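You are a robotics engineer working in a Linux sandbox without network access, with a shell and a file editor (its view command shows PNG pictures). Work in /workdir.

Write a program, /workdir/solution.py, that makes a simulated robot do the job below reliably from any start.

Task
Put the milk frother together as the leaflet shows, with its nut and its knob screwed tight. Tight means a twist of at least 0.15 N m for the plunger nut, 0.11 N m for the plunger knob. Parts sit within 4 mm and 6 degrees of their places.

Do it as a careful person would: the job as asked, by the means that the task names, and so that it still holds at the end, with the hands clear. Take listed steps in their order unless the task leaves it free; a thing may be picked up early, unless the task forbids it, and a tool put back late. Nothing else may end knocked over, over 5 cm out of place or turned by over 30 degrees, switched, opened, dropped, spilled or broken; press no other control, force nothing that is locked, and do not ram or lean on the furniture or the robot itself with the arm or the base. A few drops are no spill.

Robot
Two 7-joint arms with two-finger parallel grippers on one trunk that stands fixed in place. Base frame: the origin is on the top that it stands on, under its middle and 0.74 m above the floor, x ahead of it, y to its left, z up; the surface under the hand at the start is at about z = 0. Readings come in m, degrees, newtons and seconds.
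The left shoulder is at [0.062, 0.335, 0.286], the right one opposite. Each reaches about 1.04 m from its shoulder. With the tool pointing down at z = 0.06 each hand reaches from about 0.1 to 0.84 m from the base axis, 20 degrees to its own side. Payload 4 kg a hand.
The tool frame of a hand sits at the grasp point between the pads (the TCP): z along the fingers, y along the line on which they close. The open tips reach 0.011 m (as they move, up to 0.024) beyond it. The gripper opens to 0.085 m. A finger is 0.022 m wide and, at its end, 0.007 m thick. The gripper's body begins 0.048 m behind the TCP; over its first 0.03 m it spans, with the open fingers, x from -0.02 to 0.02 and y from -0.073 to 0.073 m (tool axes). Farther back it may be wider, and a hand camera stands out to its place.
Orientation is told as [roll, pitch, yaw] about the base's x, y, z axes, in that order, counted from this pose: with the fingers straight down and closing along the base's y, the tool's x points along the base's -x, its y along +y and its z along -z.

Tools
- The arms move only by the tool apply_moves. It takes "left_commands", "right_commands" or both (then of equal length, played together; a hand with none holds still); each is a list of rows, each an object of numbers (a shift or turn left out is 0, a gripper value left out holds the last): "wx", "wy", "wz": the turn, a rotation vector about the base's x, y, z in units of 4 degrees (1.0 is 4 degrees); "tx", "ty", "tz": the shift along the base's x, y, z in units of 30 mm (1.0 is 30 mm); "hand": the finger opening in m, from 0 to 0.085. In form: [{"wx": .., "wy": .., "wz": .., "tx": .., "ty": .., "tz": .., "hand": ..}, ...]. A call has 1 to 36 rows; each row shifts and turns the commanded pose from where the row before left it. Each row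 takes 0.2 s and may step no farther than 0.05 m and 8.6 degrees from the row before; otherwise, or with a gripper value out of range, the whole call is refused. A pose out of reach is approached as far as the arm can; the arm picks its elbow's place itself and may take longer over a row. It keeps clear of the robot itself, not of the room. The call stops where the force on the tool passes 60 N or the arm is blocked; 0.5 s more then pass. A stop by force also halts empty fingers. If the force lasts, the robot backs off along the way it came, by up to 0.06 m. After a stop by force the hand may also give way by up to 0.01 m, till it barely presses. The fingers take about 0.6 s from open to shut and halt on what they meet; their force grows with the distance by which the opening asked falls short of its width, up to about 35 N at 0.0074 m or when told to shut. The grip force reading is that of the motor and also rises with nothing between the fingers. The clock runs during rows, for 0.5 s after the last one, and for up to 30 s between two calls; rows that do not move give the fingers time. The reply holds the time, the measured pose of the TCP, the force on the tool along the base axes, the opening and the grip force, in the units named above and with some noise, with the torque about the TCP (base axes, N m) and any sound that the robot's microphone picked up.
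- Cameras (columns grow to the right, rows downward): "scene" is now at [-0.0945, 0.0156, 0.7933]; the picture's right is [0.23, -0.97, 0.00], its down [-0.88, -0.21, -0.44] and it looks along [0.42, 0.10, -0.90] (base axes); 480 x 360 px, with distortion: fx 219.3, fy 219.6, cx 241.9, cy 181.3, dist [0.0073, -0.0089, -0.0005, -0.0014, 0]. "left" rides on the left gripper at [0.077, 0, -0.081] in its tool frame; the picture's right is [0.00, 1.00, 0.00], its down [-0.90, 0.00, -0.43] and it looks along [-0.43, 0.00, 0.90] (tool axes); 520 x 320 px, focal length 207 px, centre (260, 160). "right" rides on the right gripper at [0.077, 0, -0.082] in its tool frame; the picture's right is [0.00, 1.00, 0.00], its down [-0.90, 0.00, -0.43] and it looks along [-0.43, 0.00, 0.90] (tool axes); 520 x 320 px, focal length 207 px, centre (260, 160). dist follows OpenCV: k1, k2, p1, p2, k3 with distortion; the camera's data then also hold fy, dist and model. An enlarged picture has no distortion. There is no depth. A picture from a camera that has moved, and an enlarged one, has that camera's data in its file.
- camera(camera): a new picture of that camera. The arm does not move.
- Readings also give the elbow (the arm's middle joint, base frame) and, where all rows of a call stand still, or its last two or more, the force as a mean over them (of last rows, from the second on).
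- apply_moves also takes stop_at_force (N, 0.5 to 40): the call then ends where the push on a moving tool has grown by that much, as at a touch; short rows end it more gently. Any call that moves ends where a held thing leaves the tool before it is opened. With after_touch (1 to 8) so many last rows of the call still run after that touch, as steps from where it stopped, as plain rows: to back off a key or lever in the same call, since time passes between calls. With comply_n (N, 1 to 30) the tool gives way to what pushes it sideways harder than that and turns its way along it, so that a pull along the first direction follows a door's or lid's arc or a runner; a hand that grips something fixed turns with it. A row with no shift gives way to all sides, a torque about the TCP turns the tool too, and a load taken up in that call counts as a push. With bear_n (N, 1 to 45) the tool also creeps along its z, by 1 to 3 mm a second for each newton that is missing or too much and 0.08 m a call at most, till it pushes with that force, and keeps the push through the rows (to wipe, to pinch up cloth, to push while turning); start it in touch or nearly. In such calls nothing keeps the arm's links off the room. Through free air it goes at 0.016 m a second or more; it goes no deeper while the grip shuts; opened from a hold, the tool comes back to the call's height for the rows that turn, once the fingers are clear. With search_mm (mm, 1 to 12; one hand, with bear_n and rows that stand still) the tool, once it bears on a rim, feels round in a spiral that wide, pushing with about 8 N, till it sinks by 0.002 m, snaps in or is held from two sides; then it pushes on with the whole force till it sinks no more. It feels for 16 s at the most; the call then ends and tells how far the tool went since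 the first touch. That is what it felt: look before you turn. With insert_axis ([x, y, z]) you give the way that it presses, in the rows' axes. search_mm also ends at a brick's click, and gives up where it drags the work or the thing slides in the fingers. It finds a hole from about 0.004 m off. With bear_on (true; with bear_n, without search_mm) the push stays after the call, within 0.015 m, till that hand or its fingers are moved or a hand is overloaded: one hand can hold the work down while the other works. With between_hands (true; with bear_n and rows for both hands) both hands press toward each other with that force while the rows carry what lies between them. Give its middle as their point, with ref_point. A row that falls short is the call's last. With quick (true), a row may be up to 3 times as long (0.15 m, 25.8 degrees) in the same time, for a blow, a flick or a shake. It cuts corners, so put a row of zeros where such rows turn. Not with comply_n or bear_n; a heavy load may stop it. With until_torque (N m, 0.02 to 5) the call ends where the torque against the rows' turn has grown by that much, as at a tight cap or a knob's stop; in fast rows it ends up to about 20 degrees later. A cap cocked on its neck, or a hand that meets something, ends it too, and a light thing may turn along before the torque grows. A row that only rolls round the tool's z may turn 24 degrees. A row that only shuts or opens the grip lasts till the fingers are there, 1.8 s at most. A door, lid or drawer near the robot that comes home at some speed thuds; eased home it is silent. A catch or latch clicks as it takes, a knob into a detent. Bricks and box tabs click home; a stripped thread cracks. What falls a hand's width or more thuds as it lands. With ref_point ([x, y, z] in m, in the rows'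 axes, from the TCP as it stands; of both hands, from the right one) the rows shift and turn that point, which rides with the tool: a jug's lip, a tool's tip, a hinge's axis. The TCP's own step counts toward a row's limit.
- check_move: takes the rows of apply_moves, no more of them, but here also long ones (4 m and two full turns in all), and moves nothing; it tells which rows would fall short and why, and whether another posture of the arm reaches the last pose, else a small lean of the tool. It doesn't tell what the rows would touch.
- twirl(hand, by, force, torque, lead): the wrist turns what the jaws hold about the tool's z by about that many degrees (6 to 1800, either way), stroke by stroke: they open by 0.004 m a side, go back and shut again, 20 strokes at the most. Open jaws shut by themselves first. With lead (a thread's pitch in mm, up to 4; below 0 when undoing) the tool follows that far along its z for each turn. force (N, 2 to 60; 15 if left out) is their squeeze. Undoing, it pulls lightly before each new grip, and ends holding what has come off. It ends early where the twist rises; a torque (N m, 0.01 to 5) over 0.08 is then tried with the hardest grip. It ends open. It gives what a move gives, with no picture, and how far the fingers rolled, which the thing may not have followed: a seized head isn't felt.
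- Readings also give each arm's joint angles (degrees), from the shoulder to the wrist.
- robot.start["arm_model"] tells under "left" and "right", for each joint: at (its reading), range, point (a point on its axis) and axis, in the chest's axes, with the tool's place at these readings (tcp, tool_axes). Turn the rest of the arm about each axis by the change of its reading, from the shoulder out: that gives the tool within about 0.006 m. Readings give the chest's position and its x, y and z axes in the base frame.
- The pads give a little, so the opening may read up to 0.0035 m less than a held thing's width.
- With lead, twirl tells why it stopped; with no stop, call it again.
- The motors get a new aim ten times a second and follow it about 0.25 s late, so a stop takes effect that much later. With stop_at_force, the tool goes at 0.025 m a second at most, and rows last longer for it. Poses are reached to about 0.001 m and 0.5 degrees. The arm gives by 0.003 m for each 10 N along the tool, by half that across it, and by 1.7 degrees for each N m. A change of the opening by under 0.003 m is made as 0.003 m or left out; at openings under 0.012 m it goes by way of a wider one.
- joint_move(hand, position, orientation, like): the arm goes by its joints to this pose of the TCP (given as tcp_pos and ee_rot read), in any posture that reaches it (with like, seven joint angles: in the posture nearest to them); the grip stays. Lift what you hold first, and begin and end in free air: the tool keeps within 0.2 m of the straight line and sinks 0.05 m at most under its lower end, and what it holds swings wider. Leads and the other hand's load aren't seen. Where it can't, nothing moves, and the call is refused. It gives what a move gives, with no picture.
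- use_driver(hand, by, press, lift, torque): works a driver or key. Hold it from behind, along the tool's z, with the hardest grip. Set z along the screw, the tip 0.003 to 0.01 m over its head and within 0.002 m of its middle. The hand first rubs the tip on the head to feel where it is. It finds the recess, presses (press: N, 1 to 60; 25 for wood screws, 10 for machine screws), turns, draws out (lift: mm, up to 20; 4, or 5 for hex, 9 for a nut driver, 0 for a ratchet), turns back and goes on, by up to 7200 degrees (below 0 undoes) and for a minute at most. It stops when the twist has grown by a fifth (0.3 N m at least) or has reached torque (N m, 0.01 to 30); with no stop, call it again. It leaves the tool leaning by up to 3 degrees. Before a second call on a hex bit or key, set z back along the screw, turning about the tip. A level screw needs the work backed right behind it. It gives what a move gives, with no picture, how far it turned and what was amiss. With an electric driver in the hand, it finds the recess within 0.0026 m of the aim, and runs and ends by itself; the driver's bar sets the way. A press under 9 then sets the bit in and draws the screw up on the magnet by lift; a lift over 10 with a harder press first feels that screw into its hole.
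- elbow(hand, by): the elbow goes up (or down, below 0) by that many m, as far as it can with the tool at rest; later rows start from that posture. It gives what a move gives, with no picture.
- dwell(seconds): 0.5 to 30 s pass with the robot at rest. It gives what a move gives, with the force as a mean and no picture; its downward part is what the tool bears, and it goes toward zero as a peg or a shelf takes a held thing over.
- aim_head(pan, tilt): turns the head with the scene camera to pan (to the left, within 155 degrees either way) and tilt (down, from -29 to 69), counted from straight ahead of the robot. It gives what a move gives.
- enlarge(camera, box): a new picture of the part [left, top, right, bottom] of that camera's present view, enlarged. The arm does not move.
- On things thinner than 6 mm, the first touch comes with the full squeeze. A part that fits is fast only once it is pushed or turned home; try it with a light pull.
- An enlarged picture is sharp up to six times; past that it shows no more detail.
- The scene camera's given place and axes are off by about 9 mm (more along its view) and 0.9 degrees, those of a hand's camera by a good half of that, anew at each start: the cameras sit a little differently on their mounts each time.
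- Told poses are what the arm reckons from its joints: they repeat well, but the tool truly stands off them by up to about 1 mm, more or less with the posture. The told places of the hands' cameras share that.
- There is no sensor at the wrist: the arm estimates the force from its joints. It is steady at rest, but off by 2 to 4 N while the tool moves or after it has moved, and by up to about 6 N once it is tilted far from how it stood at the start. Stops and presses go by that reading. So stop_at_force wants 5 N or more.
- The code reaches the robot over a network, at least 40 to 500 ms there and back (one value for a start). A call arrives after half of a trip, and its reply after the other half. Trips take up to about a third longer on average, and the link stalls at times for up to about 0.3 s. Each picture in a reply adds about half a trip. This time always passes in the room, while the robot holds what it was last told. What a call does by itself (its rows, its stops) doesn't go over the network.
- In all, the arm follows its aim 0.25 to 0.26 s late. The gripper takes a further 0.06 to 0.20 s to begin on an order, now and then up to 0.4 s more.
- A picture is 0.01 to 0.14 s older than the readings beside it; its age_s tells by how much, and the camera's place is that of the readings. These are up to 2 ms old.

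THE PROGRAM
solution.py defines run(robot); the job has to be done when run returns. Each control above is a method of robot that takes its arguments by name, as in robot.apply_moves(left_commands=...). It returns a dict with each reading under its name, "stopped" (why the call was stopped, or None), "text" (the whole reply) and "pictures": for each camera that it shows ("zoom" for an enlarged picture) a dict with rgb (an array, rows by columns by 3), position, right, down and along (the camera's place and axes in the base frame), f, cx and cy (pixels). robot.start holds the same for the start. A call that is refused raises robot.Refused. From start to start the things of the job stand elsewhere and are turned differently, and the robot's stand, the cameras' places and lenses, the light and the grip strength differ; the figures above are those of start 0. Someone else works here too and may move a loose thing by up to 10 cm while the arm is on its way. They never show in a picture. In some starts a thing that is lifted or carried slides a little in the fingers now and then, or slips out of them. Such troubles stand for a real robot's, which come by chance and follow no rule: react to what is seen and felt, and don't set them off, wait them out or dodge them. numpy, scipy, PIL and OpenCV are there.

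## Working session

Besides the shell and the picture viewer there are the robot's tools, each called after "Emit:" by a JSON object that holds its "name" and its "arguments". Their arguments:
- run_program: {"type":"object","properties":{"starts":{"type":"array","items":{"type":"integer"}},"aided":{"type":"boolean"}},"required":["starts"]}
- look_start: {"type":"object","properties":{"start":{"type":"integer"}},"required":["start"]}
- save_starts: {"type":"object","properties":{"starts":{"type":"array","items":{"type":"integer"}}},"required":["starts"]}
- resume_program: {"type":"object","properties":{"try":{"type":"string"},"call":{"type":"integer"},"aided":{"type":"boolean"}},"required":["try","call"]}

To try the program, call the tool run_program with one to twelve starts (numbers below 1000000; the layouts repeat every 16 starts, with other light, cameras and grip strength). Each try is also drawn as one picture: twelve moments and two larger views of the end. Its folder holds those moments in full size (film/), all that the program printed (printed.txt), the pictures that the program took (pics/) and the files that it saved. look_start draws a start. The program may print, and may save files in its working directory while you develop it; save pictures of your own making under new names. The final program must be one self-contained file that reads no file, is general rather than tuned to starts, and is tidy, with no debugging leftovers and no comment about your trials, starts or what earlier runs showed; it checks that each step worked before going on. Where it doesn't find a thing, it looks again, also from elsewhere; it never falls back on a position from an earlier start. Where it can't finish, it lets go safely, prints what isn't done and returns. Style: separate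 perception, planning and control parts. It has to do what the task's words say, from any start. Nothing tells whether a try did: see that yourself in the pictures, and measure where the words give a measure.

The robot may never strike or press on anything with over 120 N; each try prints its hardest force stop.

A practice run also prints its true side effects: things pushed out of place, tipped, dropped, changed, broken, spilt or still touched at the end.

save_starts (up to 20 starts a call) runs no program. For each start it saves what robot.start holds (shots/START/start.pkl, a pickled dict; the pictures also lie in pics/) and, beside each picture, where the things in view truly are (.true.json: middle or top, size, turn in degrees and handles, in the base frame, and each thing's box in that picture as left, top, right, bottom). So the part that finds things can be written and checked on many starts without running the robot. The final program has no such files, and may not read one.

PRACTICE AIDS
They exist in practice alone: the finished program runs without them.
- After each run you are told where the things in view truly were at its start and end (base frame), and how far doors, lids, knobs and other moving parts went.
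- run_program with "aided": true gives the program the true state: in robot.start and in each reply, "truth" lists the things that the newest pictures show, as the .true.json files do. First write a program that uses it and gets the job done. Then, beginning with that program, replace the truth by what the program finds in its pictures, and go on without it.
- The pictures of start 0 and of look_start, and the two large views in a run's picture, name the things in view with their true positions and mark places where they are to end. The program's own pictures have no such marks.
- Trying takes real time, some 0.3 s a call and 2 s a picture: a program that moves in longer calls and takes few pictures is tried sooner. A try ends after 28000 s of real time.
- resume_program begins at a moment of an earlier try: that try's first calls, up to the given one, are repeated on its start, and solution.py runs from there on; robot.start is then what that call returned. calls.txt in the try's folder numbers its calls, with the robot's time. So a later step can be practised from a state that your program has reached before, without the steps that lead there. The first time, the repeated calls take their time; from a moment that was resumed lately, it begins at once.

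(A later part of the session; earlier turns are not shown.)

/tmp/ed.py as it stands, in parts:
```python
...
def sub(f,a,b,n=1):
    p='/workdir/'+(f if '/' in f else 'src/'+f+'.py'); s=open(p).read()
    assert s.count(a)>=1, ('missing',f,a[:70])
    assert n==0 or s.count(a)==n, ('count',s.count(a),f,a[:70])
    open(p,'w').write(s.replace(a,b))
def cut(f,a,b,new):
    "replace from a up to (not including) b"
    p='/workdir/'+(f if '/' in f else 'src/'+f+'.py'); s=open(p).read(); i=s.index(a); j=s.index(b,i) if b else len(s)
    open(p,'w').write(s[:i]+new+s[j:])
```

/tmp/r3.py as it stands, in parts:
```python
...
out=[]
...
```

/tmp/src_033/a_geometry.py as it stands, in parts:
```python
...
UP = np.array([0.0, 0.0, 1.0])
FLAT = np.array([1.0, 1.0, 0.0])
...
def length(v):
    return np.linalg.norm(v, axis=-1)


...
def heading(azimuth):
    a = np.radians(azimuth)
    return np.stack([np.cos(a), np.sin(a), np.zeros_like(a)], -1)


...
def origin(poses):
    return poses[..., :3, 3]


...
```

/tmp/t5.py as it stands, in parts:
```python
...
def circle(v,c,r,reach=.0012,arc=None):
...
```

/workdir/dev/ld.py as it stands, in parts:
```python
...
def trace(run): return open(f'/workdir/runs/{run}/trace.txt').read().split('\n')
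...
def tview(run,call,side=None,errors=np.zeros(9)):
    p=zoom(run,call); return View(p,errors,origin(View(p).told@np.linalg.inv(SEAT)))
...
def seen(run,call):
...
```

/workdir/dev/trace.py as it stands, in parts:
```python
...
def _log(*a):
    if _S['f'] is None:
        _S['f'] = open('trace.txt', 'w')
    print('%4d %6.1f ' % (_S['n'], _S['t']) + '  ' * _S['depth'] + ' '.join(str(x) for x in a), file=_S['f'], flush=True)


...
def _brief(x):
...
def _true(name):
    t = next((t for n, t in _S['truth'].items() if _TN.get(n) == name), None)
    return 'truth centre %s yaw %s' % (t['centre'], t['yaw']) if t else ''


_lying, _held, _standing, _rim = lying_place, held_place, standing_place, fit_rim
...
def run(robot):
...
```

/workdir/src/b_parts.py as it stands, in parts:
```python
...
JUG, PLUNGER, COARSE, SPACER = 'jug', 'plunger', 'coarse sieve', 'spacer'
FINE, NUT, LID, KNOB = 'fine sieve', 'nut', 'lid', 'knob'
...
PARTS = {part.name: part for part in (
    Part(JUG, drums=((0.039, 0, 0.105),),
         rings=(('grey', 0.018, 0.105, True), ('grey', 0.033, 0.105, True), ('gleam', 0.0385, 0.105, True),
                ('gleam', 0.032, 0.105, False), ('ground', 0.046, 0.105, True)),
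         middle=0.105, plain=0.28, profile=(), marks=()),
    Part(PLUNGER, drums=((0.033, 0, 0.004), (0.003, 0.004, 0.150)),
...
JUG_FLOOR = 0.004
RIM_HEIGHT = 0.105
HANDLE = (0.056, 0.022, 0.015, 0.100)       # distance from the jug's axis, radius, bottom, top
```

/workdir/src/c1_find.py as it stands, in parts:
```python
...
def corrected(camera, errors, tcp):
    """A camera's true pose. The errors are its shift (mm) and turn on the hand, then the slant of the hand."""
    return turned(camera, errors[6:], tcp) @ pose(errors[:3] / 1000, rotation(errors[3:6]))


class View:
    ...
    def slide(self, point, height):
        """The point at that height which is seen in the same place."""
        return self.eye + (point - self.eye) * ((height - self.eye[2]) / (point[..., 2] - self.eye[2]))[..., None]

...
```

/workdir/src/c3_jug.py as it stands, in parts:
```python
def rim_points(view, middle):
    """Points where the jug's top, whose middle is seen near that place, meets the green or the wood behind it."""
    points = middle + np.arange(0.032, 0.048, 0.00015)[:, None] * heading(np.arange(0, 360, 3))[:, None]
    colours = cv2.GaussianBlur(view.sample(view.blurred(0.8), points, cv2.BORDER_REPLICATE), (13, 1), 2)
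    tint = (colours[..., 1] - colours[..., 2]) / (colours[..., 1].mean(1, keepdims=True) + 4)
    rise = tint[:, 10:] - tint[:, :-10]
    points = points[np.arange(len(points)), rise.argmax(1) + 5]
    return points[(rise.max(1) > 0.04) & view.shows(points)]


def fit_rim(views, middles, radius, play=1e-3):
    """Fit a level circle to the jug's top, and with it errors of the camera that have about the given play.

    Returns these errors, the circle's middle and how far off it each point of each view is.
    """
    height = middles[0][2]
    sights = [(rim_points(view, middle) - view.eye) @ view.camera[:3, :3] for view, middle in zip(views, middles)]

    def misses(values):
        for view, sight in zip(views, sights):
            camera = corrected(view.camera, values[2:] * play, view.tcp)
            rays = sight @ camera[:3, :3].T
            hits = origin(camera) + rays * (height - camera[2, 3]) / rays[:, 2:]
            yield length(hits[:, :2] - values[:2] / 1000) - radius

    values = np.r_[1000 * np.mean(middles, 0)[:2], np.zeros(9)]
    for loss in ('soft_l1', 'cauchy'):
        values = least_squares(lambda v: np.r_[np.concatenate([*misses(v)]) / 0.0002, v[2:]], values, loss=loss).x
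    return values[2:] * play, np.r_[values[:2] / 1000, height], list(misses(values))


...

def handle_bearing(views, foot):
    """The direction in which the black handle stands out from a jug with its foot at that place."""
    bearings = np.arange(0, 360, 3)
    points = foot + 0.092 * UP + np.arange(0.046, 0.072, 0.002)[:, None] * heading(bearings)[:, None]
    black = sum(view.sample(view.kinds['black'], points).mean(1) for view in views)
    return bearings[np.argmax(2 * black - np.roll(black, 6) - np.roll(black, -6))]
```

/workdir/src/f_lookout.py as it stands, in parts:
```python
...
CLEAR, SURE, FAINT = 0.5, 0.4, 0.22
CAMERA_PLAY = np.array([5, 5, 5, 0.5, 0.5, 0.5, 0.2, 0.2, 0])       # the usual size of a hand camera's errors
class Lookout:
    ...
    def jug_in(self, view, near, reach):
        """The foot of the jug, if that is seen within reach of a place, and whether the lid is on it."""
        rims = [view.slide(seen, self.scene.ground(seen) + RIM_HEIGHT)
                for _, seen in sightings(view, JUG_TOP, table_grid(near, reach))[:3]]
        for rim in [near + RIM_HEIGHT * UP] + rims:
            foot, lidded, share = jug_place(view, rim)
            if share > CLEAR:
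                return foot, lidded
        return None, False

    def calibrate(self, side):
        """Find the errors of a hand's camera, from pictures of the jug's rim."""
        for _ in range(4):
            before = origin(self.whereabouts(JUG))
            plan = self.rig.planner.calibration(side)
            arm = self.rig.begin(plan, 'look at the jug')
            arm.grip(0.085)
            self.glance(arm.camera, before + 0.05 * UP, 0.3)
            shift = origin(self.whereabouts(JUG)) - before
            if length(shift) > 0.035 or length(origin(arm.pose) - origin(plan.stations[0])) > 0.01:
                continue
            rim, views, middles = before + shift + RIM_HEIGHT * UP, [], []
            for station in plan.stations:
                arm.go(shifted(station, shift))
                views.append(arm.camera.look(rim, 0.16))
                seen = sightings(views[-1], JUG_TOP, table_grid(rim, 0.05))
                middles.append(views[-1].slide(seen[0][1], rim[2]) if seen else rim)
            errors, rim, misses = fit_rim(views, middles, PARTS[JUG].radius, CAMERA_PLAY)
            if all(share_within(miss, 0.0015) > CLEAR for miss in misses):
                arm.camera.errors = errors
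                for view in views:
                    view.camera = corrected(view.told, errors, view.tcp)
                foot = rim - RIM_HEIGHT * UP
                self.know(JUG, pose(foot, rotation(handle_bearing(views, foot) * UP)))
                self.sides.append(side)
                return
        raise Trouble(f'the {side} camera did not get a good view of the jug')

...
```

```bash
cd /workdir; cat > /tmp/e1.py <<'EOF'
exec(open('/tmp/ed.py').read())
cut('c3_jug','def fit_rim(','def handle_bearing(','''def robust_fit(residuals, values):
    """Least squares that pays little heed to residuals over 1."""
    for loss in ('soft_l1', 'cauchy'):
        values = least_squares(residuals, values, loss=loss).x
    return values


def share_within(misses, tolerance):
    """How much of a circle its points bear out."""
    return np.sum(np.abs(misses) < tolerance) / 120


def jug_place(view, rim):
    """For a jug whose rim is seen near that place: its foot, whether the lid is on it, and how sure that is."""
    for _ in range(2):
        points = 1000 * (rim_points(view, rim) - rim)[:, :2]
        *shift, radius = robust_fit(lambda circle: np.r_[(length(points - circle[:2]) - circle[2]) / 0.2,
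                                                         (circle - (0, 0, 40)) / 3], [0.0, 0.0, 40.0])
        rim = rim + np.r_[shift, 0] / 1000
    share = share_within(length(points - shift) - radius, 0.75) if 37.5 < radius < 42.5 else 0
    lidded = radius > 40.2
    return view.slide(rim, rim[2] + LID_RISE * lidded) * FLAT + (rim[2] - RIM_HEIGHT) * UP, lidded, share


def camera_errors(views, middles):
    """Fit the errors of a hand's camera to its views of the bare rim, which is seen with these middles.

    Returns the errors, the middle of the rim and how much of it the poorest view bears out.
    """
    height = middles[0][2]
    sights = [(rim_points(view, middle) - view.eye) @ view.camera[:3, :3] for view, middle in zip(views, middles)]

    def misses(values):
        for view, sight in zip(views, sights):
            camera = corrected(view.camera, values[2:] * CAMERA_PLAY, view.tcp)
            rays = sight @ camera[:3, :3].T
            hits = origin(camera) + rays * (height - camera[2, 3]) / rays[:, 2:]
            yield length(1000 * hits[:, :2] - values[:2]) - 1000 * PARTS[JUG].radius

    values = robust_fit(lambda values: np.r_[np.concatenate([*misses(values)]) / 0.2, values[2:]],
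                        np.r_[1000 * np.mean(middles, 0)[:2], np.zeros(9)])
    share = min(share_within(miss, 1.5) for miss in misses(values))
    return values[2:] * CAMERA_PLAY, np.r_[values[:2] / 1000, height], share


''')
EOF
cat /tmp/ed.py; cat /tmp/r3.py; grep -n "fit_rim\|CAMERA_PLAY\|share_within" -r src dev/*.py
```

```text
import re,sys
def sub(f,a,b,n=1):
    p='/workdir/'+(f if '/' in f else 'src/'+f+'.py'); s=open(p).read()
    assert s.count(a)>=1, ('missing',f,a[:70])
    assert n==0 or s.count(a)==n, ('count',s.count(a),f,a[:70])
    open(p,'w').write(s.replace(a,b))
def cut(f,a,b,new):
    "replace from a up to (not including) b"
    p='/workdir/'+(f if '/' in f else 'src/'+f+'.py'); s=open(p).read(); i=s.index(a); j=s.index(b,i) if b else len(s)
    open(p,'w').write(s[:i]+new+s[j:])
exec(open('/tmp/r2.py').read().split("ridge=")[0])
out=[]
for run,side,views,mids,t in D:
    views=[mk(d) for d in views]; new=int(run[:3])>32
    rim=np.r_[t[:2]+np.random.randn(2)*.006,.115]
    seen=[sightings(v,JUG_TOP,table_grid(rim,.05)) for v in views]
    m2=[v.slide(s[0][1],.115) if s else rim for v,s in zip(views,seen)]
    e,c,ms=fit_rim(views,m2,.039,CAMERA_PLAY*(np.arange(9)<(9 if new else 6)))
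    out.append('%s%s %.2f d%.1f s%.2f e%.1f'%(run[9:],side[0],min(s[0][0] for s in seen),max(length(a-b) for a,b in zip(mids,m2))*1e3,min(share_within(m,.0015) for m in ms),length((c-t)[:2])*1e3))
for i in range(0,len(out),5): print(' | '.join(out[i:i+5]))
src/c3_jug.py:11:def fit_rim(views, middles, radius, play=1e-3):
src/c3_jug.py:32:def share_within(misses, tolerance):
src/c3_jug.py:41:        _, middle, misses = fit_rim([view], [view.slide(rim, rim[2] + rise)], radius)
src/c3_jug.py:42:        found.append((middle - (RIM_HEIGHT + rise) * UP, lidded, share_within(misses[0], 0.0005)))
src/f_lookout.py:7:CAMERA_PLAY = np.array([5, 5, 5, 0.5, 0.5, 0.5, 0.2, 0.2, 0])       # the usual size of a hand camera's errors
src/f_lookout.py:206:            errors, rim, misses = fit_rim(views, middles, PARTS[JUG].radius, CAMERA_PLAY)
src/f_lookout.py:207:            if all(share_within(miss, 0.0015) > CLEAR for miss in misses):
dev/ld.py:28:        m,c,sh=fit_rim(views,mid,np.repeat([5,.6],3)); M[side]=m
dev/ld.py:63:                M[side]=fit_rim(views,mids,.039,CAMERA_PLAY*(np.arange(9)<(9 if int(run[:3])>32 else 6)))[0]; side=None
dev/trace.py:142:_lying, _held, _standing, _rim = lying_place, held_place, standing_place, fit_rim
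dev/trace.py:169:def fit_rim(views, middles, radius, *play):
dev/trace.py:171:    _log('  rim', _brief(rim), 'share %.2f' % min(share_within(m, .0005) for m in misses), 'r', radius, 'errors', errors.round(3) if play else '', _true(JUG))
```

```bash
cd /workdir; cat src/g_job.py
```

```text
# ======================================================================================
# The job
# ======================================================================================

PITCH = 0.001               # of both threads
# Where a hole is felt for, from where it is seen.
NUDGES = np.r_[np.zeros((2, 3)), 0.0012 * heading([0, 180, 90, 270]), 0.0022 * heading([45, 225, 135, 315])]
PRESS = 23.0                # on the wheel, so that it holds about 0.2 N m before it slips round
WEDGE_HEIGHT = 0.0375       # of the TCP over the knob's underside, with the fingertips on its shoulder
KNOB_TWIST = 0.1            # the least that the wrist reads of the twist of a tight knob at rest (N m)


class Job:
    def __init__(self, robot):
        self.rig = Rig(robot)
        self.scene, self.planner, self.lookout = self.rig.scene, self.rig.planner, Lookout(self.rig)
        self.arm = self.held = self.grasp = None       # the arm, the part free in its hand, its pose there

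    def steps(self):
        """What is to be done, in the leaflet's order."""
        yield 'find the parts', self.find_parts
        yield 'put the plunger into the jug', lambda: self.fit(PLUNGER, self.into_jug)
        for name in (COARSE, SPACER, FINE, NUT):
            yield f'put the {name} on the rod', lambda name=name: self.fit(name, self.onto_rod)
        yield 'screw the nut tight', self.screw_nut
        yield 'put the plunger back into the jug', lambda: self.fit(LOADED, self.into_jug)
        yield 'put the lid on', lambda: self.fit(LID, self.onto_rod)
        yield 'screw the knob on tight', self.screw_knob

    def find_parts(self):
        for arm in self.rig.arms.values():
            arm.go(shifted(arm.pose, (0.36 - origin(arm.pose)[2]) * UP))
        self.lookout.survey()
        jug = origin(self.lookout.whereabouts(JUG))
        for side in SIDES:
            if side not in self.lookout.sides:
                self.lookout.calibrate(side)
        self.lookout.correct_survey(jug)

    # ---------------------------------------------------------------- Taking and putting down

    def best_pick(self, name, sides):
        place = self.scene.things[name]
        return self.planner.pick(sides, name, place) or self.planner.pick(SIDES, name, place)

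    def approach(self, name, sides):
        """Bring a hand to where it is ready to take a loose part; return it with its plan."""
        for detours in range(8):
            place = self.lookout.whereabouts(name)
            plan = self.best_pick(name, sides)
            if plan is None:
                arm = self.lookout.visit(origin(place), TRAVEL_HEIGHT)
                if arm is None:
                    self.lookout.doubt(name)
                elif name in self.scene.things:
                    self.lookout.inspect(arm, name)
                continue
            arm = self.rig.begin(plan, f'reach the {name}')
            arm.grip(PARTS[name].as_it_lies(place).width + FINGER_ROOM)
            self.lookout.glance(arm.camera, origin(place), 0.3)
            if name not in self.scene.things or length(origin(self.scene.things[name]) - origin(place)) > 0.025:
                continue
            arm.go(plan.stations[1])
            if self.lookout.inspect(arm, name):
                plan = self.planner.pick([arm.side], name, self.scene.things[name], near=arm.pose)
                if plan is not None and plan.cost < (self.best_pick(name, sides) or plan).cost + 3 + 6 * detours:
                    foreseen = arm.chain.follow(route(*plan.stations[:2]), plan.joints)[0][-1]
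                    if np.abs(foreseen - arm.joints)[[2, 4, 6]].max() < 45 + 15 * detours:
                        return arm, plan
            arm.go(raised(arm.pose))
        raise Trouble(f'no way was found to take the {name}')

    def take(self, arm, name, place, stations):
        """Shut the hand on a part and lift it."""
        part = PARTS[name].as_it_lies(place)
        above, ready, tool = stations
        if abs(arm.opening - part.width - FINGER_ROOM) > 0.005:
            arm.grip(part.width + FINGER_ROOM)
        arm.settle(ready, backed(tool, 0.015))
        if arm.touch(tool, 0.003):
            if length(origin(arm.pose) - origin(tool)) > 0.003:
                raise Trouble(f'the hand met something on its way to the {name}')
            arm.go(backed(arm.pose, 0.001))
        arm.grip(SHUT)
        if not arm.holds(part):
            raise Trouble(f'the hand missed the {name}')
        self.arm, self.held, self.grasp = arm, part, np.linalg.inv(arm.pose) @ place
        self.lookout.forget(name)
        arm.go(ready, above, step=0.015)
        self.check_grasp()

    def check_grasp(self):
        self.grasp = self.lookout.see_grasp(self.arm, self.held, self.grasp)
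        if self.held.reversible and self.grasp[2, 2] > 0:
            self.grasp = turned(self.grasp, 180 * self.grasp[:3, 0], carry(self.grasp, [self.held.middle * UP])[0])

    def well_held(self):
        """Whether the part is held the way to fit it, and not merely by its end."""
        deep = carry(self.grasp, [self.held.grip * UP])[0, 2] < FINGERTIP + 0.004
        return self.held is PARTS[self.held.name] and deep and angle(self.grasp[:3, 2], -UP) <= self.held.lean

    def pick(self, name, sides):
        """Take a loose part in one of these hands. If it lies badly for that, it is first stood on the board."""
        for _ in range(6):
            if self.held is None:
                arm, plan = self.approach(name, sides)
                self.take(arm, name, self.scene.things[name], plan.stations)
            if self.well_held() and self.arm.side in sides:
                return self.arm
            self.set_down()
        raise Trouble(f'the {name} could not be taken straight')

    def set_down(self, *wished):
        """Stand the held part on the board, at the spot wished for if it can be."""
        arm, part = self.arm, self.held
        choices = [spot[None] for spot in wished] + [self.planner.free_spots(0.18)[:12:2], self.planner.free_spots(0.3)]
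        plans = (self.planner.set_down(arm.side, part, self.grasp, spots) for spots in choices)
        plan = next(filter(None, plans), None)
        self.rig.begin(plan, f'put the {part.name} down')
        tool = plan.stations[1]
        arm.go(shifted(tool, 0.04 * UP))
        arm.lower(tool)
        spot = origin(tool @ self.grasp) * FLAT
        self.lookout.know(part.name, upright(spot + self.scene.ground(spot) * UP))
        self.held = None
        arm.withdraw()

    # ---------------------------------------------------------------- Fitting

    def fit(self, name, put):
        """Take a part, unless it is in its place already, put it there and see that it is there."""
        if name in self.lookout.leads or self.held is not None:
            arm = self.pick(name, self.planner.fitters(PARTS[name]) or SIDES)
            put(arm)
            self.held = None
            if angle(arm.pose[:3, 2], -UP) > 12 or not self.lookout.in_place(arm, name):
                self.lookout.lose(name)
        if name in self.lookout.leads:
            raise Trouble(f'the {name} is not in its place')

    def go_to_jug(self, part):
        """Go to where the camera sees past a held part to the jug; return that pose."""
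        for _ in range(4):
            self.rig.begin(self.planner.fitting(self.arm.side, part, self.grasp), f'fit the {part.name}')
            if part.name == KNOB:
                tip = origin(self.scene.things[PLUNGER]) + ROD_LENGTH * UP
                self.arm.wind_to(-WRIST_END)
                self.arm.go(aimed(self.arm.pose, tip, ROD_IN_VIEW))
            if self.lookout.see_jug(self.arm):
                return self.arm.pose
        raise Trouble('the jug does not stay in its place')

    def tool_for(self, foot):
        """The tool pose, turned as little as may be, that has the held part upright at that place."""
        self.check_grasp()
        if not self.well_held():
            raise Trouble(f'the {self.held.name} has moved in the fingers')
        return pose(foot, axes(UP, (self.arm.pose @ self.grasp)[:3, 0])) @ np.linalg.inv(self.grasp)

    def into_jug(self, arm):
        for nudge in NUDGES:
            self.go_to_jug(self.held)
            floor = origin(self.scene.things[JUG]) + JUG_FLOOR * UP
            tool = self.tool_for(floor + nudge)
            arm.settle(shifted(tool, (RIM_HEIGHT + 0.03) * UP), shifted(tool, RIM_HEIGHT * UP))
            arm.lower(tool)
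            if origin(arm.pose)[2] < origin(tool)[2] + 0.015:
                arm.release()
                arm.go(raised(arm.pose), aimed(tool, floor + ROD_LENGTH * UP, ROD_IN_VIEW))
                return
            arm.go(raised(arm.pose, self.held.name))
        raise Trouble(f'the {self.held.name} does not go down into the jug')

    def start_on_rod(self, arm):
        """Set the held part's bore over the rod's tip; return the pose from which the rod was seen."""
        outlook = self.go_to_jug(self.held)
        for nudge in NUDGES:
            tip = self.lookout.see_rod_in_jug(arm) + ROD_LENGTH * UP
            tool = self.tool_for(tip + nudge)
            arm.settle(shifted(tool, 0.02 * UP), shifted(tool, 0.003 * UP))
            arm.touch(shifted(tool, -0.009 * UP))
            if origin(arm.pose)[2] < origin(tool)[2] - 0.003:
                return outlook
            arm.go(shifted(tool, 0.02 * UP), outlook)
        raise Trouble(f'the {self.held.name} does not go onto the rod')

    def onto_rod(self, arm):
        """Take a part down the rod and through the middle of the jug's mouth, and let it slide to its seat."""
        outlook = self.start_on_rod(arm)
        start = arm.pose
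        mouth = shifted(start, origin(self.scene.things[JUG]) + (RIM_HEIGHT + 0.006) * UP - origin(start @ self.grasp))
        arm.touch(mouth, 0.005)
        for nudge in NUDGES:
            arm.touch(shifted(mouth, nudge), 0.005)
            arm.touch(shifted(mouth, nudge - 0.023 * UP), 0.002)
            if origin(arm.pose)[2] < origin(mouth)[2] - 0.0105:
                arm.release()
                arm.go(shifted(start, 0.03 * UP), outlook)
                return
        raise Trouble(f'the {self.held.name} does not go into the jug')

    # ---------------------------------------------------------------- The nut

    def out_of_jug(self, side):
        for _ in range(4):
            plan = self.planner.pick([side], LOADED, self.scene.things[PLUNGER])
            arm = self.rig.begin(plan, 'reach the rod')
            arm.grip(PARTS[LOADED].width + FINGER_ROOM)
            if self.lookout.see_jug(arm):
                before = origin(self.scene.things[PLUNGER])
                foot = self.lookout.see_rod_in_jug(arm)
                self.take(arm, LOADED, upright(foot), shifted(plan.stations, foot - before))
                return
        raise Trouble('the jug does not stay in its place')

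    def hands_to_plunger(self):
        """Stand the plunger where both hands get at it; return the hand above it and the other hand's plan."""
        for _ in range(4):
            if self.held is not None:
                self.set_down()
            out = LOADED in self.lookout.leads
            pair = self.planner.two_hands(origin(self.lookout.whereabouts(LOADED))) if out else None
            if pair is None:
                side, spot = self.planner.workplace(self.scene.things[LOADED if out else PLUNGER])
                if out:
                    self.pick(LOADED, [side])
                else:
                    self.out_of_jug(side)
                self.set_down(spot)
                continue
            before = origin(self.scene.things[LOADED])
            self.rig.begin(pair[1], 'reach the nut')
            top = self.rig.start(self.planner.twirl(pair[0].side, before, past=True), 'reach the rod')
            self.lookout.glance(top.camera, before, 0.3)
            if LOADED in self.scene.things and self.lookout.inspect(top, LOADED):
                shift = origin(self.scene.things[LOADED]) - before
                if length(shift) < 0.008:
                    return top, replace(pair[1], stations=shifted(pair[1].stations, shift))
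        raise Trouble('the plunger could not be stood where both hands get at it')

    def screw_nut(self):
        """One hand holds the nut while the other turns the rod up through it; then the nut is turned tight."""
        top, wrench = self.hands_to_plunger()
        side = self.rig.arms[wrench.side]
        _, ready, at_nut = wrench.stations[:3]
        foot = origin(self.scene.things[LOADED])
        side.grip(PARTS[NUT].width + FINGER_ROOM)
        side.go(ready)
        nut = self.lookout.see_from_side(side, NUT, foot + (SEATS[NUT] + NUT_THREAD / 2) * UP, 0.004, 0.004)
        side.settle(shifted(at_nut, nut - foot - (SEATS[NUT] + NUT_THREAD) * UP))
        self.grip_nut(side)
        self.run_nut_down(top, side, foot)
        self.turn_nut_tight(top, side, foot)
        top.withdraw()
        side.go(ready, wrench.stations[0])

    def grip_nut(self, arm):
        arm.grip(SHUT)
        if not arm.holds(PARTS[NUT]):
            raise Trouble('the hand missed the nut')

    def run_nut_down(self, top, side, foot):
        """The sieves rise with each stroke until they meet the nut."""
        top.grip(0.016)
        top.wind_to(WRIST_END)
        foot = self.lookout.see_rod(top, foot)
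        tool = pose(foot + (ROD_LENGTH - 0.004) * UP, axes(-UP, top.pose[:3, 0]))
        top.settle(backed(tool, 0.04), tool)
        fine, idle = foot + SEATS[FINE] * UP, 0
        for _ in range(14):
            top.grip(SHUT)
            top.spin(2 * WRIST_END, PITCH * 2 * WRIST_END / 360)
            top.grip(0.016)
            before, fine = fine, self.lookout.see_from_side(side, FINE, fine, 0.002, 0.002)
            idle = idle + 1 if fine[2] - before[2] < PITCH / 3 else 0
            if idle >= 2 and self.lookout.nut_gap(side, fine) < 0.0015:
                return
            top.wind_to(WRIST_END)
        raise Trouble('the nut does not run down its thread')

    def turn_nut_tight(self, top, side, foot):
        """The rod is pressed down so that the wheel holds on the board. The nut is tight when it turns that along."""
        top.go(backed(top.pose, 0.045))
        top.grip(SHUT)
        side.touch(shifted(side.pose, -(NUT_THREAD + 0.002) * UP), 0.001)
        side.grip(PARTS[NUT].width + 0.01)
        foot = self.lookout.see_rod(top, foot)
        top.settle(shifted(pose(foot, top.pose[:3, :3]), (ROD_LENGTH + FINGERTIP + 0.002) * UP))
        start, slipped = side.pose, 0.0
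        with top.pressing(PRESS, top.upthrust()):
            bearing = self.lookout.see_mesh(top, foot)
            for _ in range(8):
                self.grip_nut(side)
                arc = turned(side.pose, np.linspace(0, -WRENCH_TURN, 7)[:, None] * UP, foot)
                side.move(rows_along(arc))
                side.grip(PARTS[NUT].width + 0.01)
                side.settle(*arc[::-3], start)
                before, bearing = bearing, self.lookout.see_mesh(top, foot)
                slipped += (before - bearing + 45) % 90 - 45
                if slipped > 45:
                    return
        raise Trouble('the nut does not get tight')

    # ---------------------------------------------------------------- The knob

    def start_knob(self, arm):
        outlook = self.start_on_rod(arm)
        self.held = None
        self.turn_knob(arm)
        arm.go(raised(arm.pose), outlook)

    def turn_knob(self, arm):
        """One stroke. A light push keeps the plunger from turning along."""
        arm.grip(SHUT)
        arm.sink(0.002)
        arm.wind_to(WRIST_END, -PITCH * 2 * WRIST_END / 360)
        arm.release()

    def turn_knob_tight(self, arm, knob):
        """The fingertips press on the knob's shoulder, so that the wheel holds in the jug; tell whether it is tight."""
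        arm.settle(pose(knob + WEDGE_HEIGHT * UP, axes(-UP, arm.pose[:3, 0])))
        unloaded = arm.upthrust()
        arm.grip(SHUT)
        with arm.pressing(PRESS, unloaded):
            arm.spin(-45, step=5)
            twist, gripped = arm.twist(), arm.holds(PARTS[KNOB])
            arm.grip(PARTS[KNOB].width + 0.012)
        return gripped and twist - arm.twist() > KNOB_TWIST

    def screw_knob(self):
        """The knob sinks with each stroke until it is on its seat."""
        self.fit(KNOB, self.start_knob)
        arm, part = self.arm, PARTS[KNOB]
        self.go_to_jug(part)
        arm.grip(part.width + 0.012)
        knob, heights = self.lookout.see_knob(arm), []
        while knob is not None and len(heights) < 16:
            heights.append(knob[2] - origin(self.scene.things[PLUNGER])[2] - SEATS[KNOB])
            if len(heights) < 4 or heights[-3] - heights[-1] > 0.7 * PITCH or heights[-1] > 0.002:
                tool = pose(knob + (part.grip - part.reach + FINGERTIP) * UP, axes(-UP, arm.pose[:3, 0]))
                arm.settle(backed(tool, 0.035 * (len(heights) == 1)), tool)
                self.turn_knob(arm)
            elif self.turn_knob_tight(arm, knob):
                arm.withdraw()
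                return
            knob = self.lookout.see_knob_round(arm, knob)
        arm.withdraw()
        self.lookout.lose(KNOB)
        raise Trouble('the knob does not get tight')

    # ---------------------------------------------------------------- Trouble

    def let_go(self):
        """Put down what is held, take both hands out of the way and see where the jug stands."""
        if self.held is not None and self.arm.holds(self.held):
            with reported():
                self.arm.go(raised(self.arm.pose, self.held.name))
                self.set_down()
        for arm in sorted(self.rig.arms.values(), key=lambda arm: -origin(arm.pose)[2]):
            with reported():
                arm.withdraw()
        if self.held is not None and not self.arm.holds(self.held):
            self.lookout.lose(self.held.name)
            self.held = None
        with reported():
            self.rig.retire()

    def attempt(self, task, step):
        for _ in range(6):
            with reported(f'Trying to {task}: '):
                step()
                return True
            self.let_go()
        return False


@contextmanager
def reported(preface=''):
    try:
        yield
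    except Trouble as trouble:
        print(f'{preface}{trouble}')


def run(robot):
    job = Job(robot)
    steps = list(job.steps())
    while steps and job.attempt(*steps[0]):
        del steps[0]
    print('Not done: ' + '; '.join(task for task, _ in steps) if steps else 'The frother is put together.')
```

```bash
cd /workdir; cat dev/trace.py; cat dev/build.sh; cat dev/tight.py
```

```text
# ---- development trace (never part of the final program)
import time as _time, traceback as _tb, pickle as _pickle
np.set_printoptions(precision=4, suppress=True, linewidth=200)
_TN = {'frother jug': JUG, 'plunger': PLUNGER, 'coarse sieve': COARSE, 'fine sieve': FINE, 'sieve spacer': SPACER,
       'frother lid': LID, 'plunger nut': NUT, 'plunger knob': KNOB}
_S = dict(n=0, t=0.0, depth=0, truth={}, f=None, pics=[], link=None, seen=set())


def _log(*a):
    if _S['f'] is None:
        _S['f'] = open('trace.txt', 'w')
    print('%4d %6.1f ' % (_S['n'], _S['t']) + '  ' * _S['depth'] + ' '.join(str(x) for x in a), file=_S['f'], flush=True)


def _pose(T):
    return '%s tilt %.1f' % ((origin(T) * 1000).round(1), angle(T[:3, 2], UP))


def _brief(x):
    if isinstance(x, View):
        return '.'
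    if isinstance(x, np.ndarray):
        return _pose(x) if x.shape == (4, 4) else str((x * 1000).round(1)) if x.shape == (3,) else 'array%s' % (x.shape,)
    if isinstance(x, (float, np.floating)):
        return '%.4g' % x
    if isinstance(x, (tuple, list)):
        return '(' + ', '.join(_brief(y) for y in x) + ')'
    if isinstance(x, Arm):
        return x.side
    if isinstance(x, Part):
        return 'rod end' if x is ROD_END else x.name
    if isinstance(x, Plan):
        return 'Plan(%s %.0f %s%s)' % (x.side, x.cost, x.joints.round(), '' if x.via is None else ' via')
    if isinstance(x, (str, bool, int, np.bool_)) or x is None:
        return str(x)
    return '.'


_call = Link.call


def _traced_call(self, control, **k):
    r = _call(self, control, **k)
    _S['n'] += 1
    _S['t'] = r.get('time', _S['t'])
    _S['link'] = self
    tr = r.get('truth')
    if tr:
        for t in (tr['things'] if isinstance(tr, dict) else tr):
            if 'yaw' not in t or 'centre' not in t:
                continue
            old = _S['truth'].get(t['name'])
            _S['truth'][t['name']] = t
            if old is None or length(np.array(old['centre']) - t['centre']) > 0.0015 or abs(old['yaw'] - t['yaw']) > 1.5:
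                _log('      * truth', t['name'], t['centre'], t['yaw'], t['size'])
    if r.get('stopped') or r.get('sound') or 'sound' in r.get('text', '').lower():
        side = next((s for s in SIDES if s + '_commands' in k), k.get('hand', 'left'))
        _log('   ! stopped:', r.get('stopped'), '| z %.4f' % r[side + '_tcp_pos'][2], 'F', r[side + '_wrist_force'],
             [l for l in r['text'].split('\n') if 'sound' in l.lower()])
    return r


Link.call = _traced_call


def _wrap(cls, name, quiet=False):
    f = getattr(cls, name)

    def g(self, *a, **k):
        if not quiet:
            _log('>', name, *[_brief(x) for x in a])
        _S['depth'] += 1
        t0 = _time.process_time()
        try:
            r = f(self, *a, **k)
        except Trouble as e:
            _log('TROUBLE', e)
            raise
        finally:
            _S['depth'] -= 1
        if isinstance(self, Arm):
            _log('.', name, self.side, *[_brief(x) for x in a[-1:]], '->', _brief(r), '| at', _pose(self.pose), 'open %.4f' % self.opening,
                 'grip', self.reading('grip_force'), 'F', self.reading('wrist_force'), 'Tz', self.reading('torque')[2], 'q', self.joints.round())
        elif r is not None or quiet:
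            _log('<', name, *([_brief(x) for x in a] if quiet else []), '->', _brief(r), 'cpu %.1f' % (_time.process_time() - t0))
        return r
    setattr(cls, name, g)


for _n in [n for n in vars(Job) if not n.startswith('_') and n not in ('steps', 'well_held', 'best_pick', 'grip_nut') and callable(getattr(Job, n))]:
    _wrap(Job, _n)
for _n in [n for n in vars(Lookout) if n.startswith(('see_', 'inspect', 'visit', 'lose', 'check_lead', 'calibrate', 'doubt', 'survey', 'glance', 'nut_gap', 'in_place', 'peer'))]:
    _wrap(Lookout, _n)
for _n in ('go', 'touch', 'swing', 'grip', 'spin', 'upthrust', 'twist'):
    _wrap(Arm, _n, True)
for _n in ('rest', 'workplace'):
    _wrap(Planner, _n, True)
_start = Rig.start


def _traced_start(self, plan, task):
    _log('start', task, _brief(plan))
    return _start(self, plan, task)


Rig.start = _traced_start
_glance = Lookout.glance


def _traced_glance(self, *a):
    _glance(self, *a)
    _log('     leads', {n: [(round(float(s), 2), (m[:2] * 1000).round().astype(int).tolist()) for s, m in sorted(l, key=lambda x: -x[0])[:2]]
                        for n, l in self.leads.items()})


Lookout.glance = _traced_glance


def _overlay(view, part, place, score, hidden=None):
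    im = np.ascontiguousarray(view.rgb[:, :, ::-1]).clip(0, 255).astype(np.uint8)
    points, _, seen = outline(part, place, view.eye)
    if hidden is not None:
        seen = seen & ~hidden(points)
    for p in view.project(points[seen]):
        if np.abs(p).max() < 5000:
            cv2.circle(im, (int(p[0] * 16), int(p[1] * 16)), 16, (255, 0, 255), -1, cv2.LINE_AA, 4)
    cv2.putText(im, '%d %s %.2f' % (_S['n'], _brief(part), score), (3, 18), 0, .6, (0, 255, 255), 1)
    k = 0
    while (_S['n'], k) in _S['seen']:
        k += 1
    _S['seen'].add((_S['n'], k))
    _S.setdefault('ims', []).append(cv2.resize(im, (390, 240), interpolation=cv2.INTER_AREA))


def _true(name):
    t = next((t for n, t in _S['truth'].items() if _TN.get(n) == name), None)
    return 'truth centre %s yaw %s' % (t['centre'], t['yaw']) if t else ''


_lying, _held, _standing, _rim = lying_place, held_place, standing_place, fit_rim


def lying_place(view, name, middle, known):
    place, score = _lying(view, name, middle, known)
    _log('  lying', name, _pose(place), 'score %.2f' % score, _true(name))
    _overlay(view, PARTS[name], place, score)
    return place, score


def held_place(view, part, place, tool, opening):
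    found, score = _held(view, part, place, tool, opening)
    _log('  held', _brief(part), _pose(found), 'in tool', _pose(np.linalg.inv(tool) @ found), 'moved',
         ((origin(found) - origin(place)) * 1000).round(1), 'score %.2f' % score, _true(_brief(part)))
    _overlay(view, part, found, score, behind_fingers(tool, opening, view.eye))
    return found, score


def standing_place(views, part, foot, across, along, hidden=None):
    found, score = _standing(views, part, foot, across, along, hidden)
    _log('  standing', _brief(part), _brief(found), 'moved', _brief(found - foot), 'score %.2f' % score,
         _true(PLUNGER if part is ROD_END else _brief(part)))
    for view in views:
        _overlay(view, part, upright(found), score, hidden)
    return found, score


def fit_rim(views, middles, radius, *play):
    errors, rim, misses = _rim(views, middles, radius, *play)
    _log('  rim', _brief(rim), 'share %.2f' % min(share_within(m, .0005) for m in misses), 'r', radius, 'errors', errors.round(3) if play else '', _true(JUG))
    return errors, rim, misses


_toppled = Lookout.see_toppled


def _traced_toppled(self, view, grid):
    r = _toppled(self, view, grid)
    if r:
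        _log('  toppled', _pose(self.scene.things[PLUNGER]), _true(PLUNGER))
        _overlay(view, TOPPLED, self.scene.things[PLUNGER], 1)
    return r


Lookout.see_toppled = _traced_toppled
_run = run


def run(robot):
    try:
        _run(robot)
    except Exception:
        _log(_tb.format_exc())
        print(_tb.format_exc()[-900:])
    ims = _S.get('ims', [])
    for first in range(0, len(ims), 20):
        page = ims[first:first + 20]
        page += [page[0] * 0] * (-len(page) % 4)
        cv2.imwrite('fits%d.jpg' % (first // 20), np.vstack([np.hstack(page[i:i + 4]) for i in range(0, len(page), 4)]))
    print('calls', _S['n'], 'time', _S['t'], 'cpu %.0f' % _time.process_time(), 'MB', __import__('resource').getrusage(0).ru_maxrss >> 10)
#!/bin/bash
# build solution.py; with "trace" the development trace is appended; a second argument lists toppling tests
cd /workdir; cat src/*.py > solution.py; if [ "$1" = trace ]; then cat dev/trace.py >> solution.py; fi
if [ -n "$2" ]; then sed "s/{INJECT}/{$2}/" dev/inject.py >> solution.py; fi
python -m py_compile solution.py && rm -rf __pycache__; wc -l solution.py
"""relative yaw of nut/knob against plunger through the tightening, from aided traces"""
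import re,sys,glob
w=lambda a:(a+180)%360-180
for f in sorted(glob.glob(f'/workdir/runs/{sys.argv[1]}/trace.txt')):
    Y={};Z={};out=[];mode=None;grip=0
    def snap(n): return (Y.get(n,0),Y.get('plunger',0))
    for l in open(f):
        m=re.search(r'\* truth (.*?) \[(.*?)\] (\S+)',l)
        if m: Y[m.group(1)]=float(m.group(3)); Z[m.group(1)]=eval(m.group(2))[2]
        m=re.search(r' grip (\d+\.\d)',l)
        if m and 'open' in l: grip=max(grip,float(m.group(1)))
        for tag,n in (('turn_nut_tight','plunger nut'),('turn_knob_tight','plunger knob')):
            if '> '+tag in l: mode=n; s0=snap(n); seq=[]; F=0
        if mode:
            m=re.search(r'upthrust .*-> (\S+)',l)
            if m: F=max(F,float(m.group(1)))
            if ' grip ' in l and '. grip' in l:
                s=snap(mode); seq.append('%d/%d'%(w(s0[0]-s[0]-s0[1]+s[1]),w(s0[1]-s[1])))
            if '< attempt' in l or 'TROUBLE' in l:
                s=snap(mode); out.append('%s rel %d plunger %d F %.0f z %.3f  %s'%(mode[8:],w(s0[0]-s[0]-s0[1]+s[1]),w(s0[1]-s[1]),F,Z[mode]-Z['plunger'],' '.join(dict.fromkeys(seq)))); mode=None
    print(f.split('/')[-2],'grip',grip,' | '.join(out))
```

```bash
cd /workdir; cat > /tmp/e1.py <<'EOF'
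exec(open('/tmp/ed.py').read())
cut('c3_jug','def fit_rim(','def handle_bearing(','''def robust_fit(residuals, values):
    """Least squares that pays little heed to residuals over 1."""
    for loss in ('soft_l1', 'cauchy'):
        values = least_squares(residuals, values, loss=loss).x
    return values


def share_within(misses, tolerance):
    """How much of a circle its points bear out."""
    return np.sum(np.abs(misses) < tolerance) / len(RIM_BEARINGS)


def rim_circle(view, middle):
    """The level circle as which the jug's top is seen near that place: its middle, its radius and how sure that is."""
    usual = np.array([0.0, 0.0, 40.0])
    for _ in range(2):
        points = 1000 * (rim_points(view, middle) - middle)[:, :2]
        *shift, radius = robust_fit(
            lambda circle: np.r_[(length(points - circle[:2]) - circle[2]) / 0.2, (circle - usual) / 3], usual)
        middle = middle + np.r_[shift, 0] / 1000
    return middle, radius / 1000, share_within(length(points - shift) - radius, 0.75) * (abs(radius - 40) < 2.5)


def camera_errors(views, middles):
    """Fit the errors of a hand's camera to its views of the bare rim, which is seen with these middles.

    Returns the errors, the middle of the rim and how much of it the poorest view bears out.
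    """
    height = middles[0][2]
    sights = [(rim_points(view, middle) - view.eye) @ view.camera[:3, :3] for view, middle in zip(views, middles)]

    def misses(values):
        for view, sight in zip(views, sights):
            camera = corrected(view.camera, values[2:] * CAMERA_PLAY, view.tcp)
            rays = sight @ camera[:3, :3].T
            hits = origin(camera) + rays * (height - camera[2, 3]) / rays[:, 2:]
            yield length(1000 * hits[:, :2] - values[:2]) - 1000 * PARTS[JUG].radius

    values = robust_fit(lambda values: np.r_[np.concatenate([*misses(values)]) / 0.2, values[2:]],
                        np.r_[1000 * np.mean(middles, 0)[:2], np.zeros(9)])
    share = min(share_within(miss, 1.5) for miss in misses(values))
    return values[2:] * CAMERA_PLAY, np.r_[values[:2] / 1000, height], share


''')
sub('c3_jug','def rim_points(view, middle):','''RIM_BEARINGS = np.arange(0, 360, 3)
CAMERA_PLAY = np.array([5, 5, 5, 0.5, 0.5, 0.5, 0.2, 0.2, 0])       # the usual size of a hand camera's errors


def rim_points(view, middle):''')
sub('c3_jug','heading(np.arange(0, 360, 3))[:, None]\n    colours','heading(RIM_BEARINGS)[:, None]\n    colours')
sub('c3_jug','''    bearings = np.arange(0, 360, 3)
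    points = foot + 0.092 * UP + np.arange(0.046, 0.072, 0.002)[:, None] * heading(bearings)[:, None]''','''    points = foot + 0.092 * UP + np.arange(0.046, 0.072, 0.002)[:, None] * heading(RIM_BEARINGS)[:, None]''')
sub('c3_jug','return bearings[','return RIM_BEARINGS[')
sub('f_lookout',"CAMERA_PLAY = np.array([5, 5, 5, 0.5, 0.5, 0.5, 0.2, 0.2, 0])       # the usual size of a hand camera's errors\n","")
sub('f_lookout','''            foot, lidded, share = jug_place(view, rim)
            if share > CLEAR:
                return foot, lidded
''','''            rim, radius, share = rim_circle(view, rim)
            if share > CLEAR:
                lidded = radius > (PARTS[JUG].radius + PARTS[LID].radius) / 2
                return view.slide(rim, rim[2] + LID_RISE * lidded) * FLAT + (rim[2] - RIM_HEIGHT) * UP, lidded
''')
sub('f_lookout','''                middles.append(views[-1].slide(seen[0][1], rim[2]) if seen else rim)
            errors, rim, misses = fit_rim(views, middles, PARTS[JUG].radius, CAMERA_PLAY)
            if all(share_within(miss, 0.0015) > CLEAR for miss in misses):
''','''                middles.append(rim_circle(views[-1], views[-1].slide(seen[0][1], rim[2]) if seen else rim)[0])
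            errors, rim, share = camera_errors(views, middles)
            if share > CLEAR:
''')
sub('b_parts','RIM_HEIGHT = 0.105\n','RIM_HEIGHT = 0.105\nLID_RISE = 0.0025           # of the lid\'s edge over the rim\n')
sub('dev/trace.py','standing_place, fit_rim\n','standing_place, rim_circle\n_errors = camera_errors\n')
cut('dev/trace.py','def fit_rim(','_toppled = ','''def rim_circle(view, near):
    rim, radius, share = _rim(view, near)
    _log('  rim', _brief(rim), 'share %.2f' % share, 'r %.4f' % radius, _true(JUG))
    return rim, radius, share


def camera_errors(views, middles):
    errors, rim, share = _errors(views, middles)
    _log('  calibrated', _brief(rim), 'share %.2f' % share, 'errors', errors.round(3).tolist(), _true(JUG))
    return errors, rim, share


''')
sub('dev/ld.py','''            m=re.search(r'^ *(\\d+) .* rim \\[(.*?)\\] share',l)
            if m and side:''','''            m=re.search(r' calibrated .* errors (\\[.*?\\])',l)
            if m: M[side]=np.array(eval(m.group(1)))
            m=re.search(r'^ *(\\d+) .* rim \\[(.*?)\\] share',l)
            if m and side and int(run[:3])<34:''')
sub('dev/ld.py',"fit_rim(views,mids,.039,CAMERA_PLAY*(np.arange(9)<(9 if int(run[:3])>32 else 6)))[0]","camera_errors(views,mids)[0]")
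EOF
python3 /tmp/e1.py; dev/build.sh
cat > /tmp/r6.py <<'EOF'
exec(open('/workdir/dev/ld.py').read())
np.set_printoptions(precision=2,suppress=True,linewidth=200)
class S: 
    def ground(self,p): return .01
class Lk: scene=S()
R=[]
for d in pickle.load(open('/tmp/rims.pkl','rb')):
    v=tview(d['run'],d['call'],None,d['errors']); near=d['near']
    mid,r,sh=rim_circle(v,near); foot0,_=Lookout.jug_in(Lk,v,near-.105*UP,.085)
    row=[d['on'],r*1e3,sh]
    for off in (.003,.006,.01,.02,.04,.07):
        t=time.time(); foot,lid=Lookout.jug_in(Lk,v,near-.105*UP+off*heading(np.random.rand()*360),.085); t=time.time()-t
        e=99 if foot is None else length(foot-foot0)*1e3+50*(lid!=d['on']); row.append(e)
    if max(row[3:])>.3: print(d['run'],d['call'],np.array(row,float))
    R.append(row+[t])
R=np.array(R,float)
for on in (0,1):
    r=R[R[:,0]==on]; print(on,len(r),'\n',np.percentile(r[:,1:],(0,5,50,95,100),axis=0).T)
EOF
time python3 /tmp/r6.py
```

```text
2116 solution.py
032_start56 103 [ 0.   38.99  0.97  0.01  0.01  0.02  0.01  0.32  0.02]
032_start56 437 [ 0.   38.92  0.9   0.02  0.03  0.03  0.61  0.03  0.03]
033_start32 196 [ 0.   38.81  0.94  0.01  0.05  0.02  0.34  0.02  0.01]
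033_start61 358 [ 0.   38.54  0.91  0.02  0.    0.01  0.34  0.02  0.02]
033_start70 279 [ 0.   38.79  0.96  0.01  0.02  0.01  1.51  0.01  0.04]
033_start90 385 [ 0.   38.98  1.    0.01  0.01  0.01  0.34  0.01  0.  ]
0 191 
 [[38.33 38.46 38.92 39.08 39.2 ]
 [ 0.7   0.82  0.96  1.    1.  ]
 [ 0.    0.    0.01  0.03  0.05]
 [ 0.    0.    0.01  0.04  0.12]
 [ 0.    0.    0.02  0.04  0.08]
 [ 0.    0.    0.02  0.23  1.51]
 [ 0.    0.    0.01  0.03  0.32]
 [ 0.    0.    0.01  0.03  0.17]
 [ 0.01  0.02  0.02  0.03  0.03]]
1 58 
 [[41.01 41.26 41.39 41.47 41.52]
 [ 0.86  0.94  0.96  1.    1.  ]
 [ 0.    0.    0.    0.01  0.02]
 [ 0.    0.    0.01  0.03  0.03]
 [ 0.    0.    0.01  0.03  0.04]
 [ 0.    0.    0.01  0.03  0.11]
 [ 0.    0.    0.01  0.02  0.03]
 [ 0.    0.    0.01  0.03  0.03]
 [ 0.01  0.02  0.02  0.03  0.03]]
real	0m50.988s
user	0m50.321s
sys	0m0.816s
```

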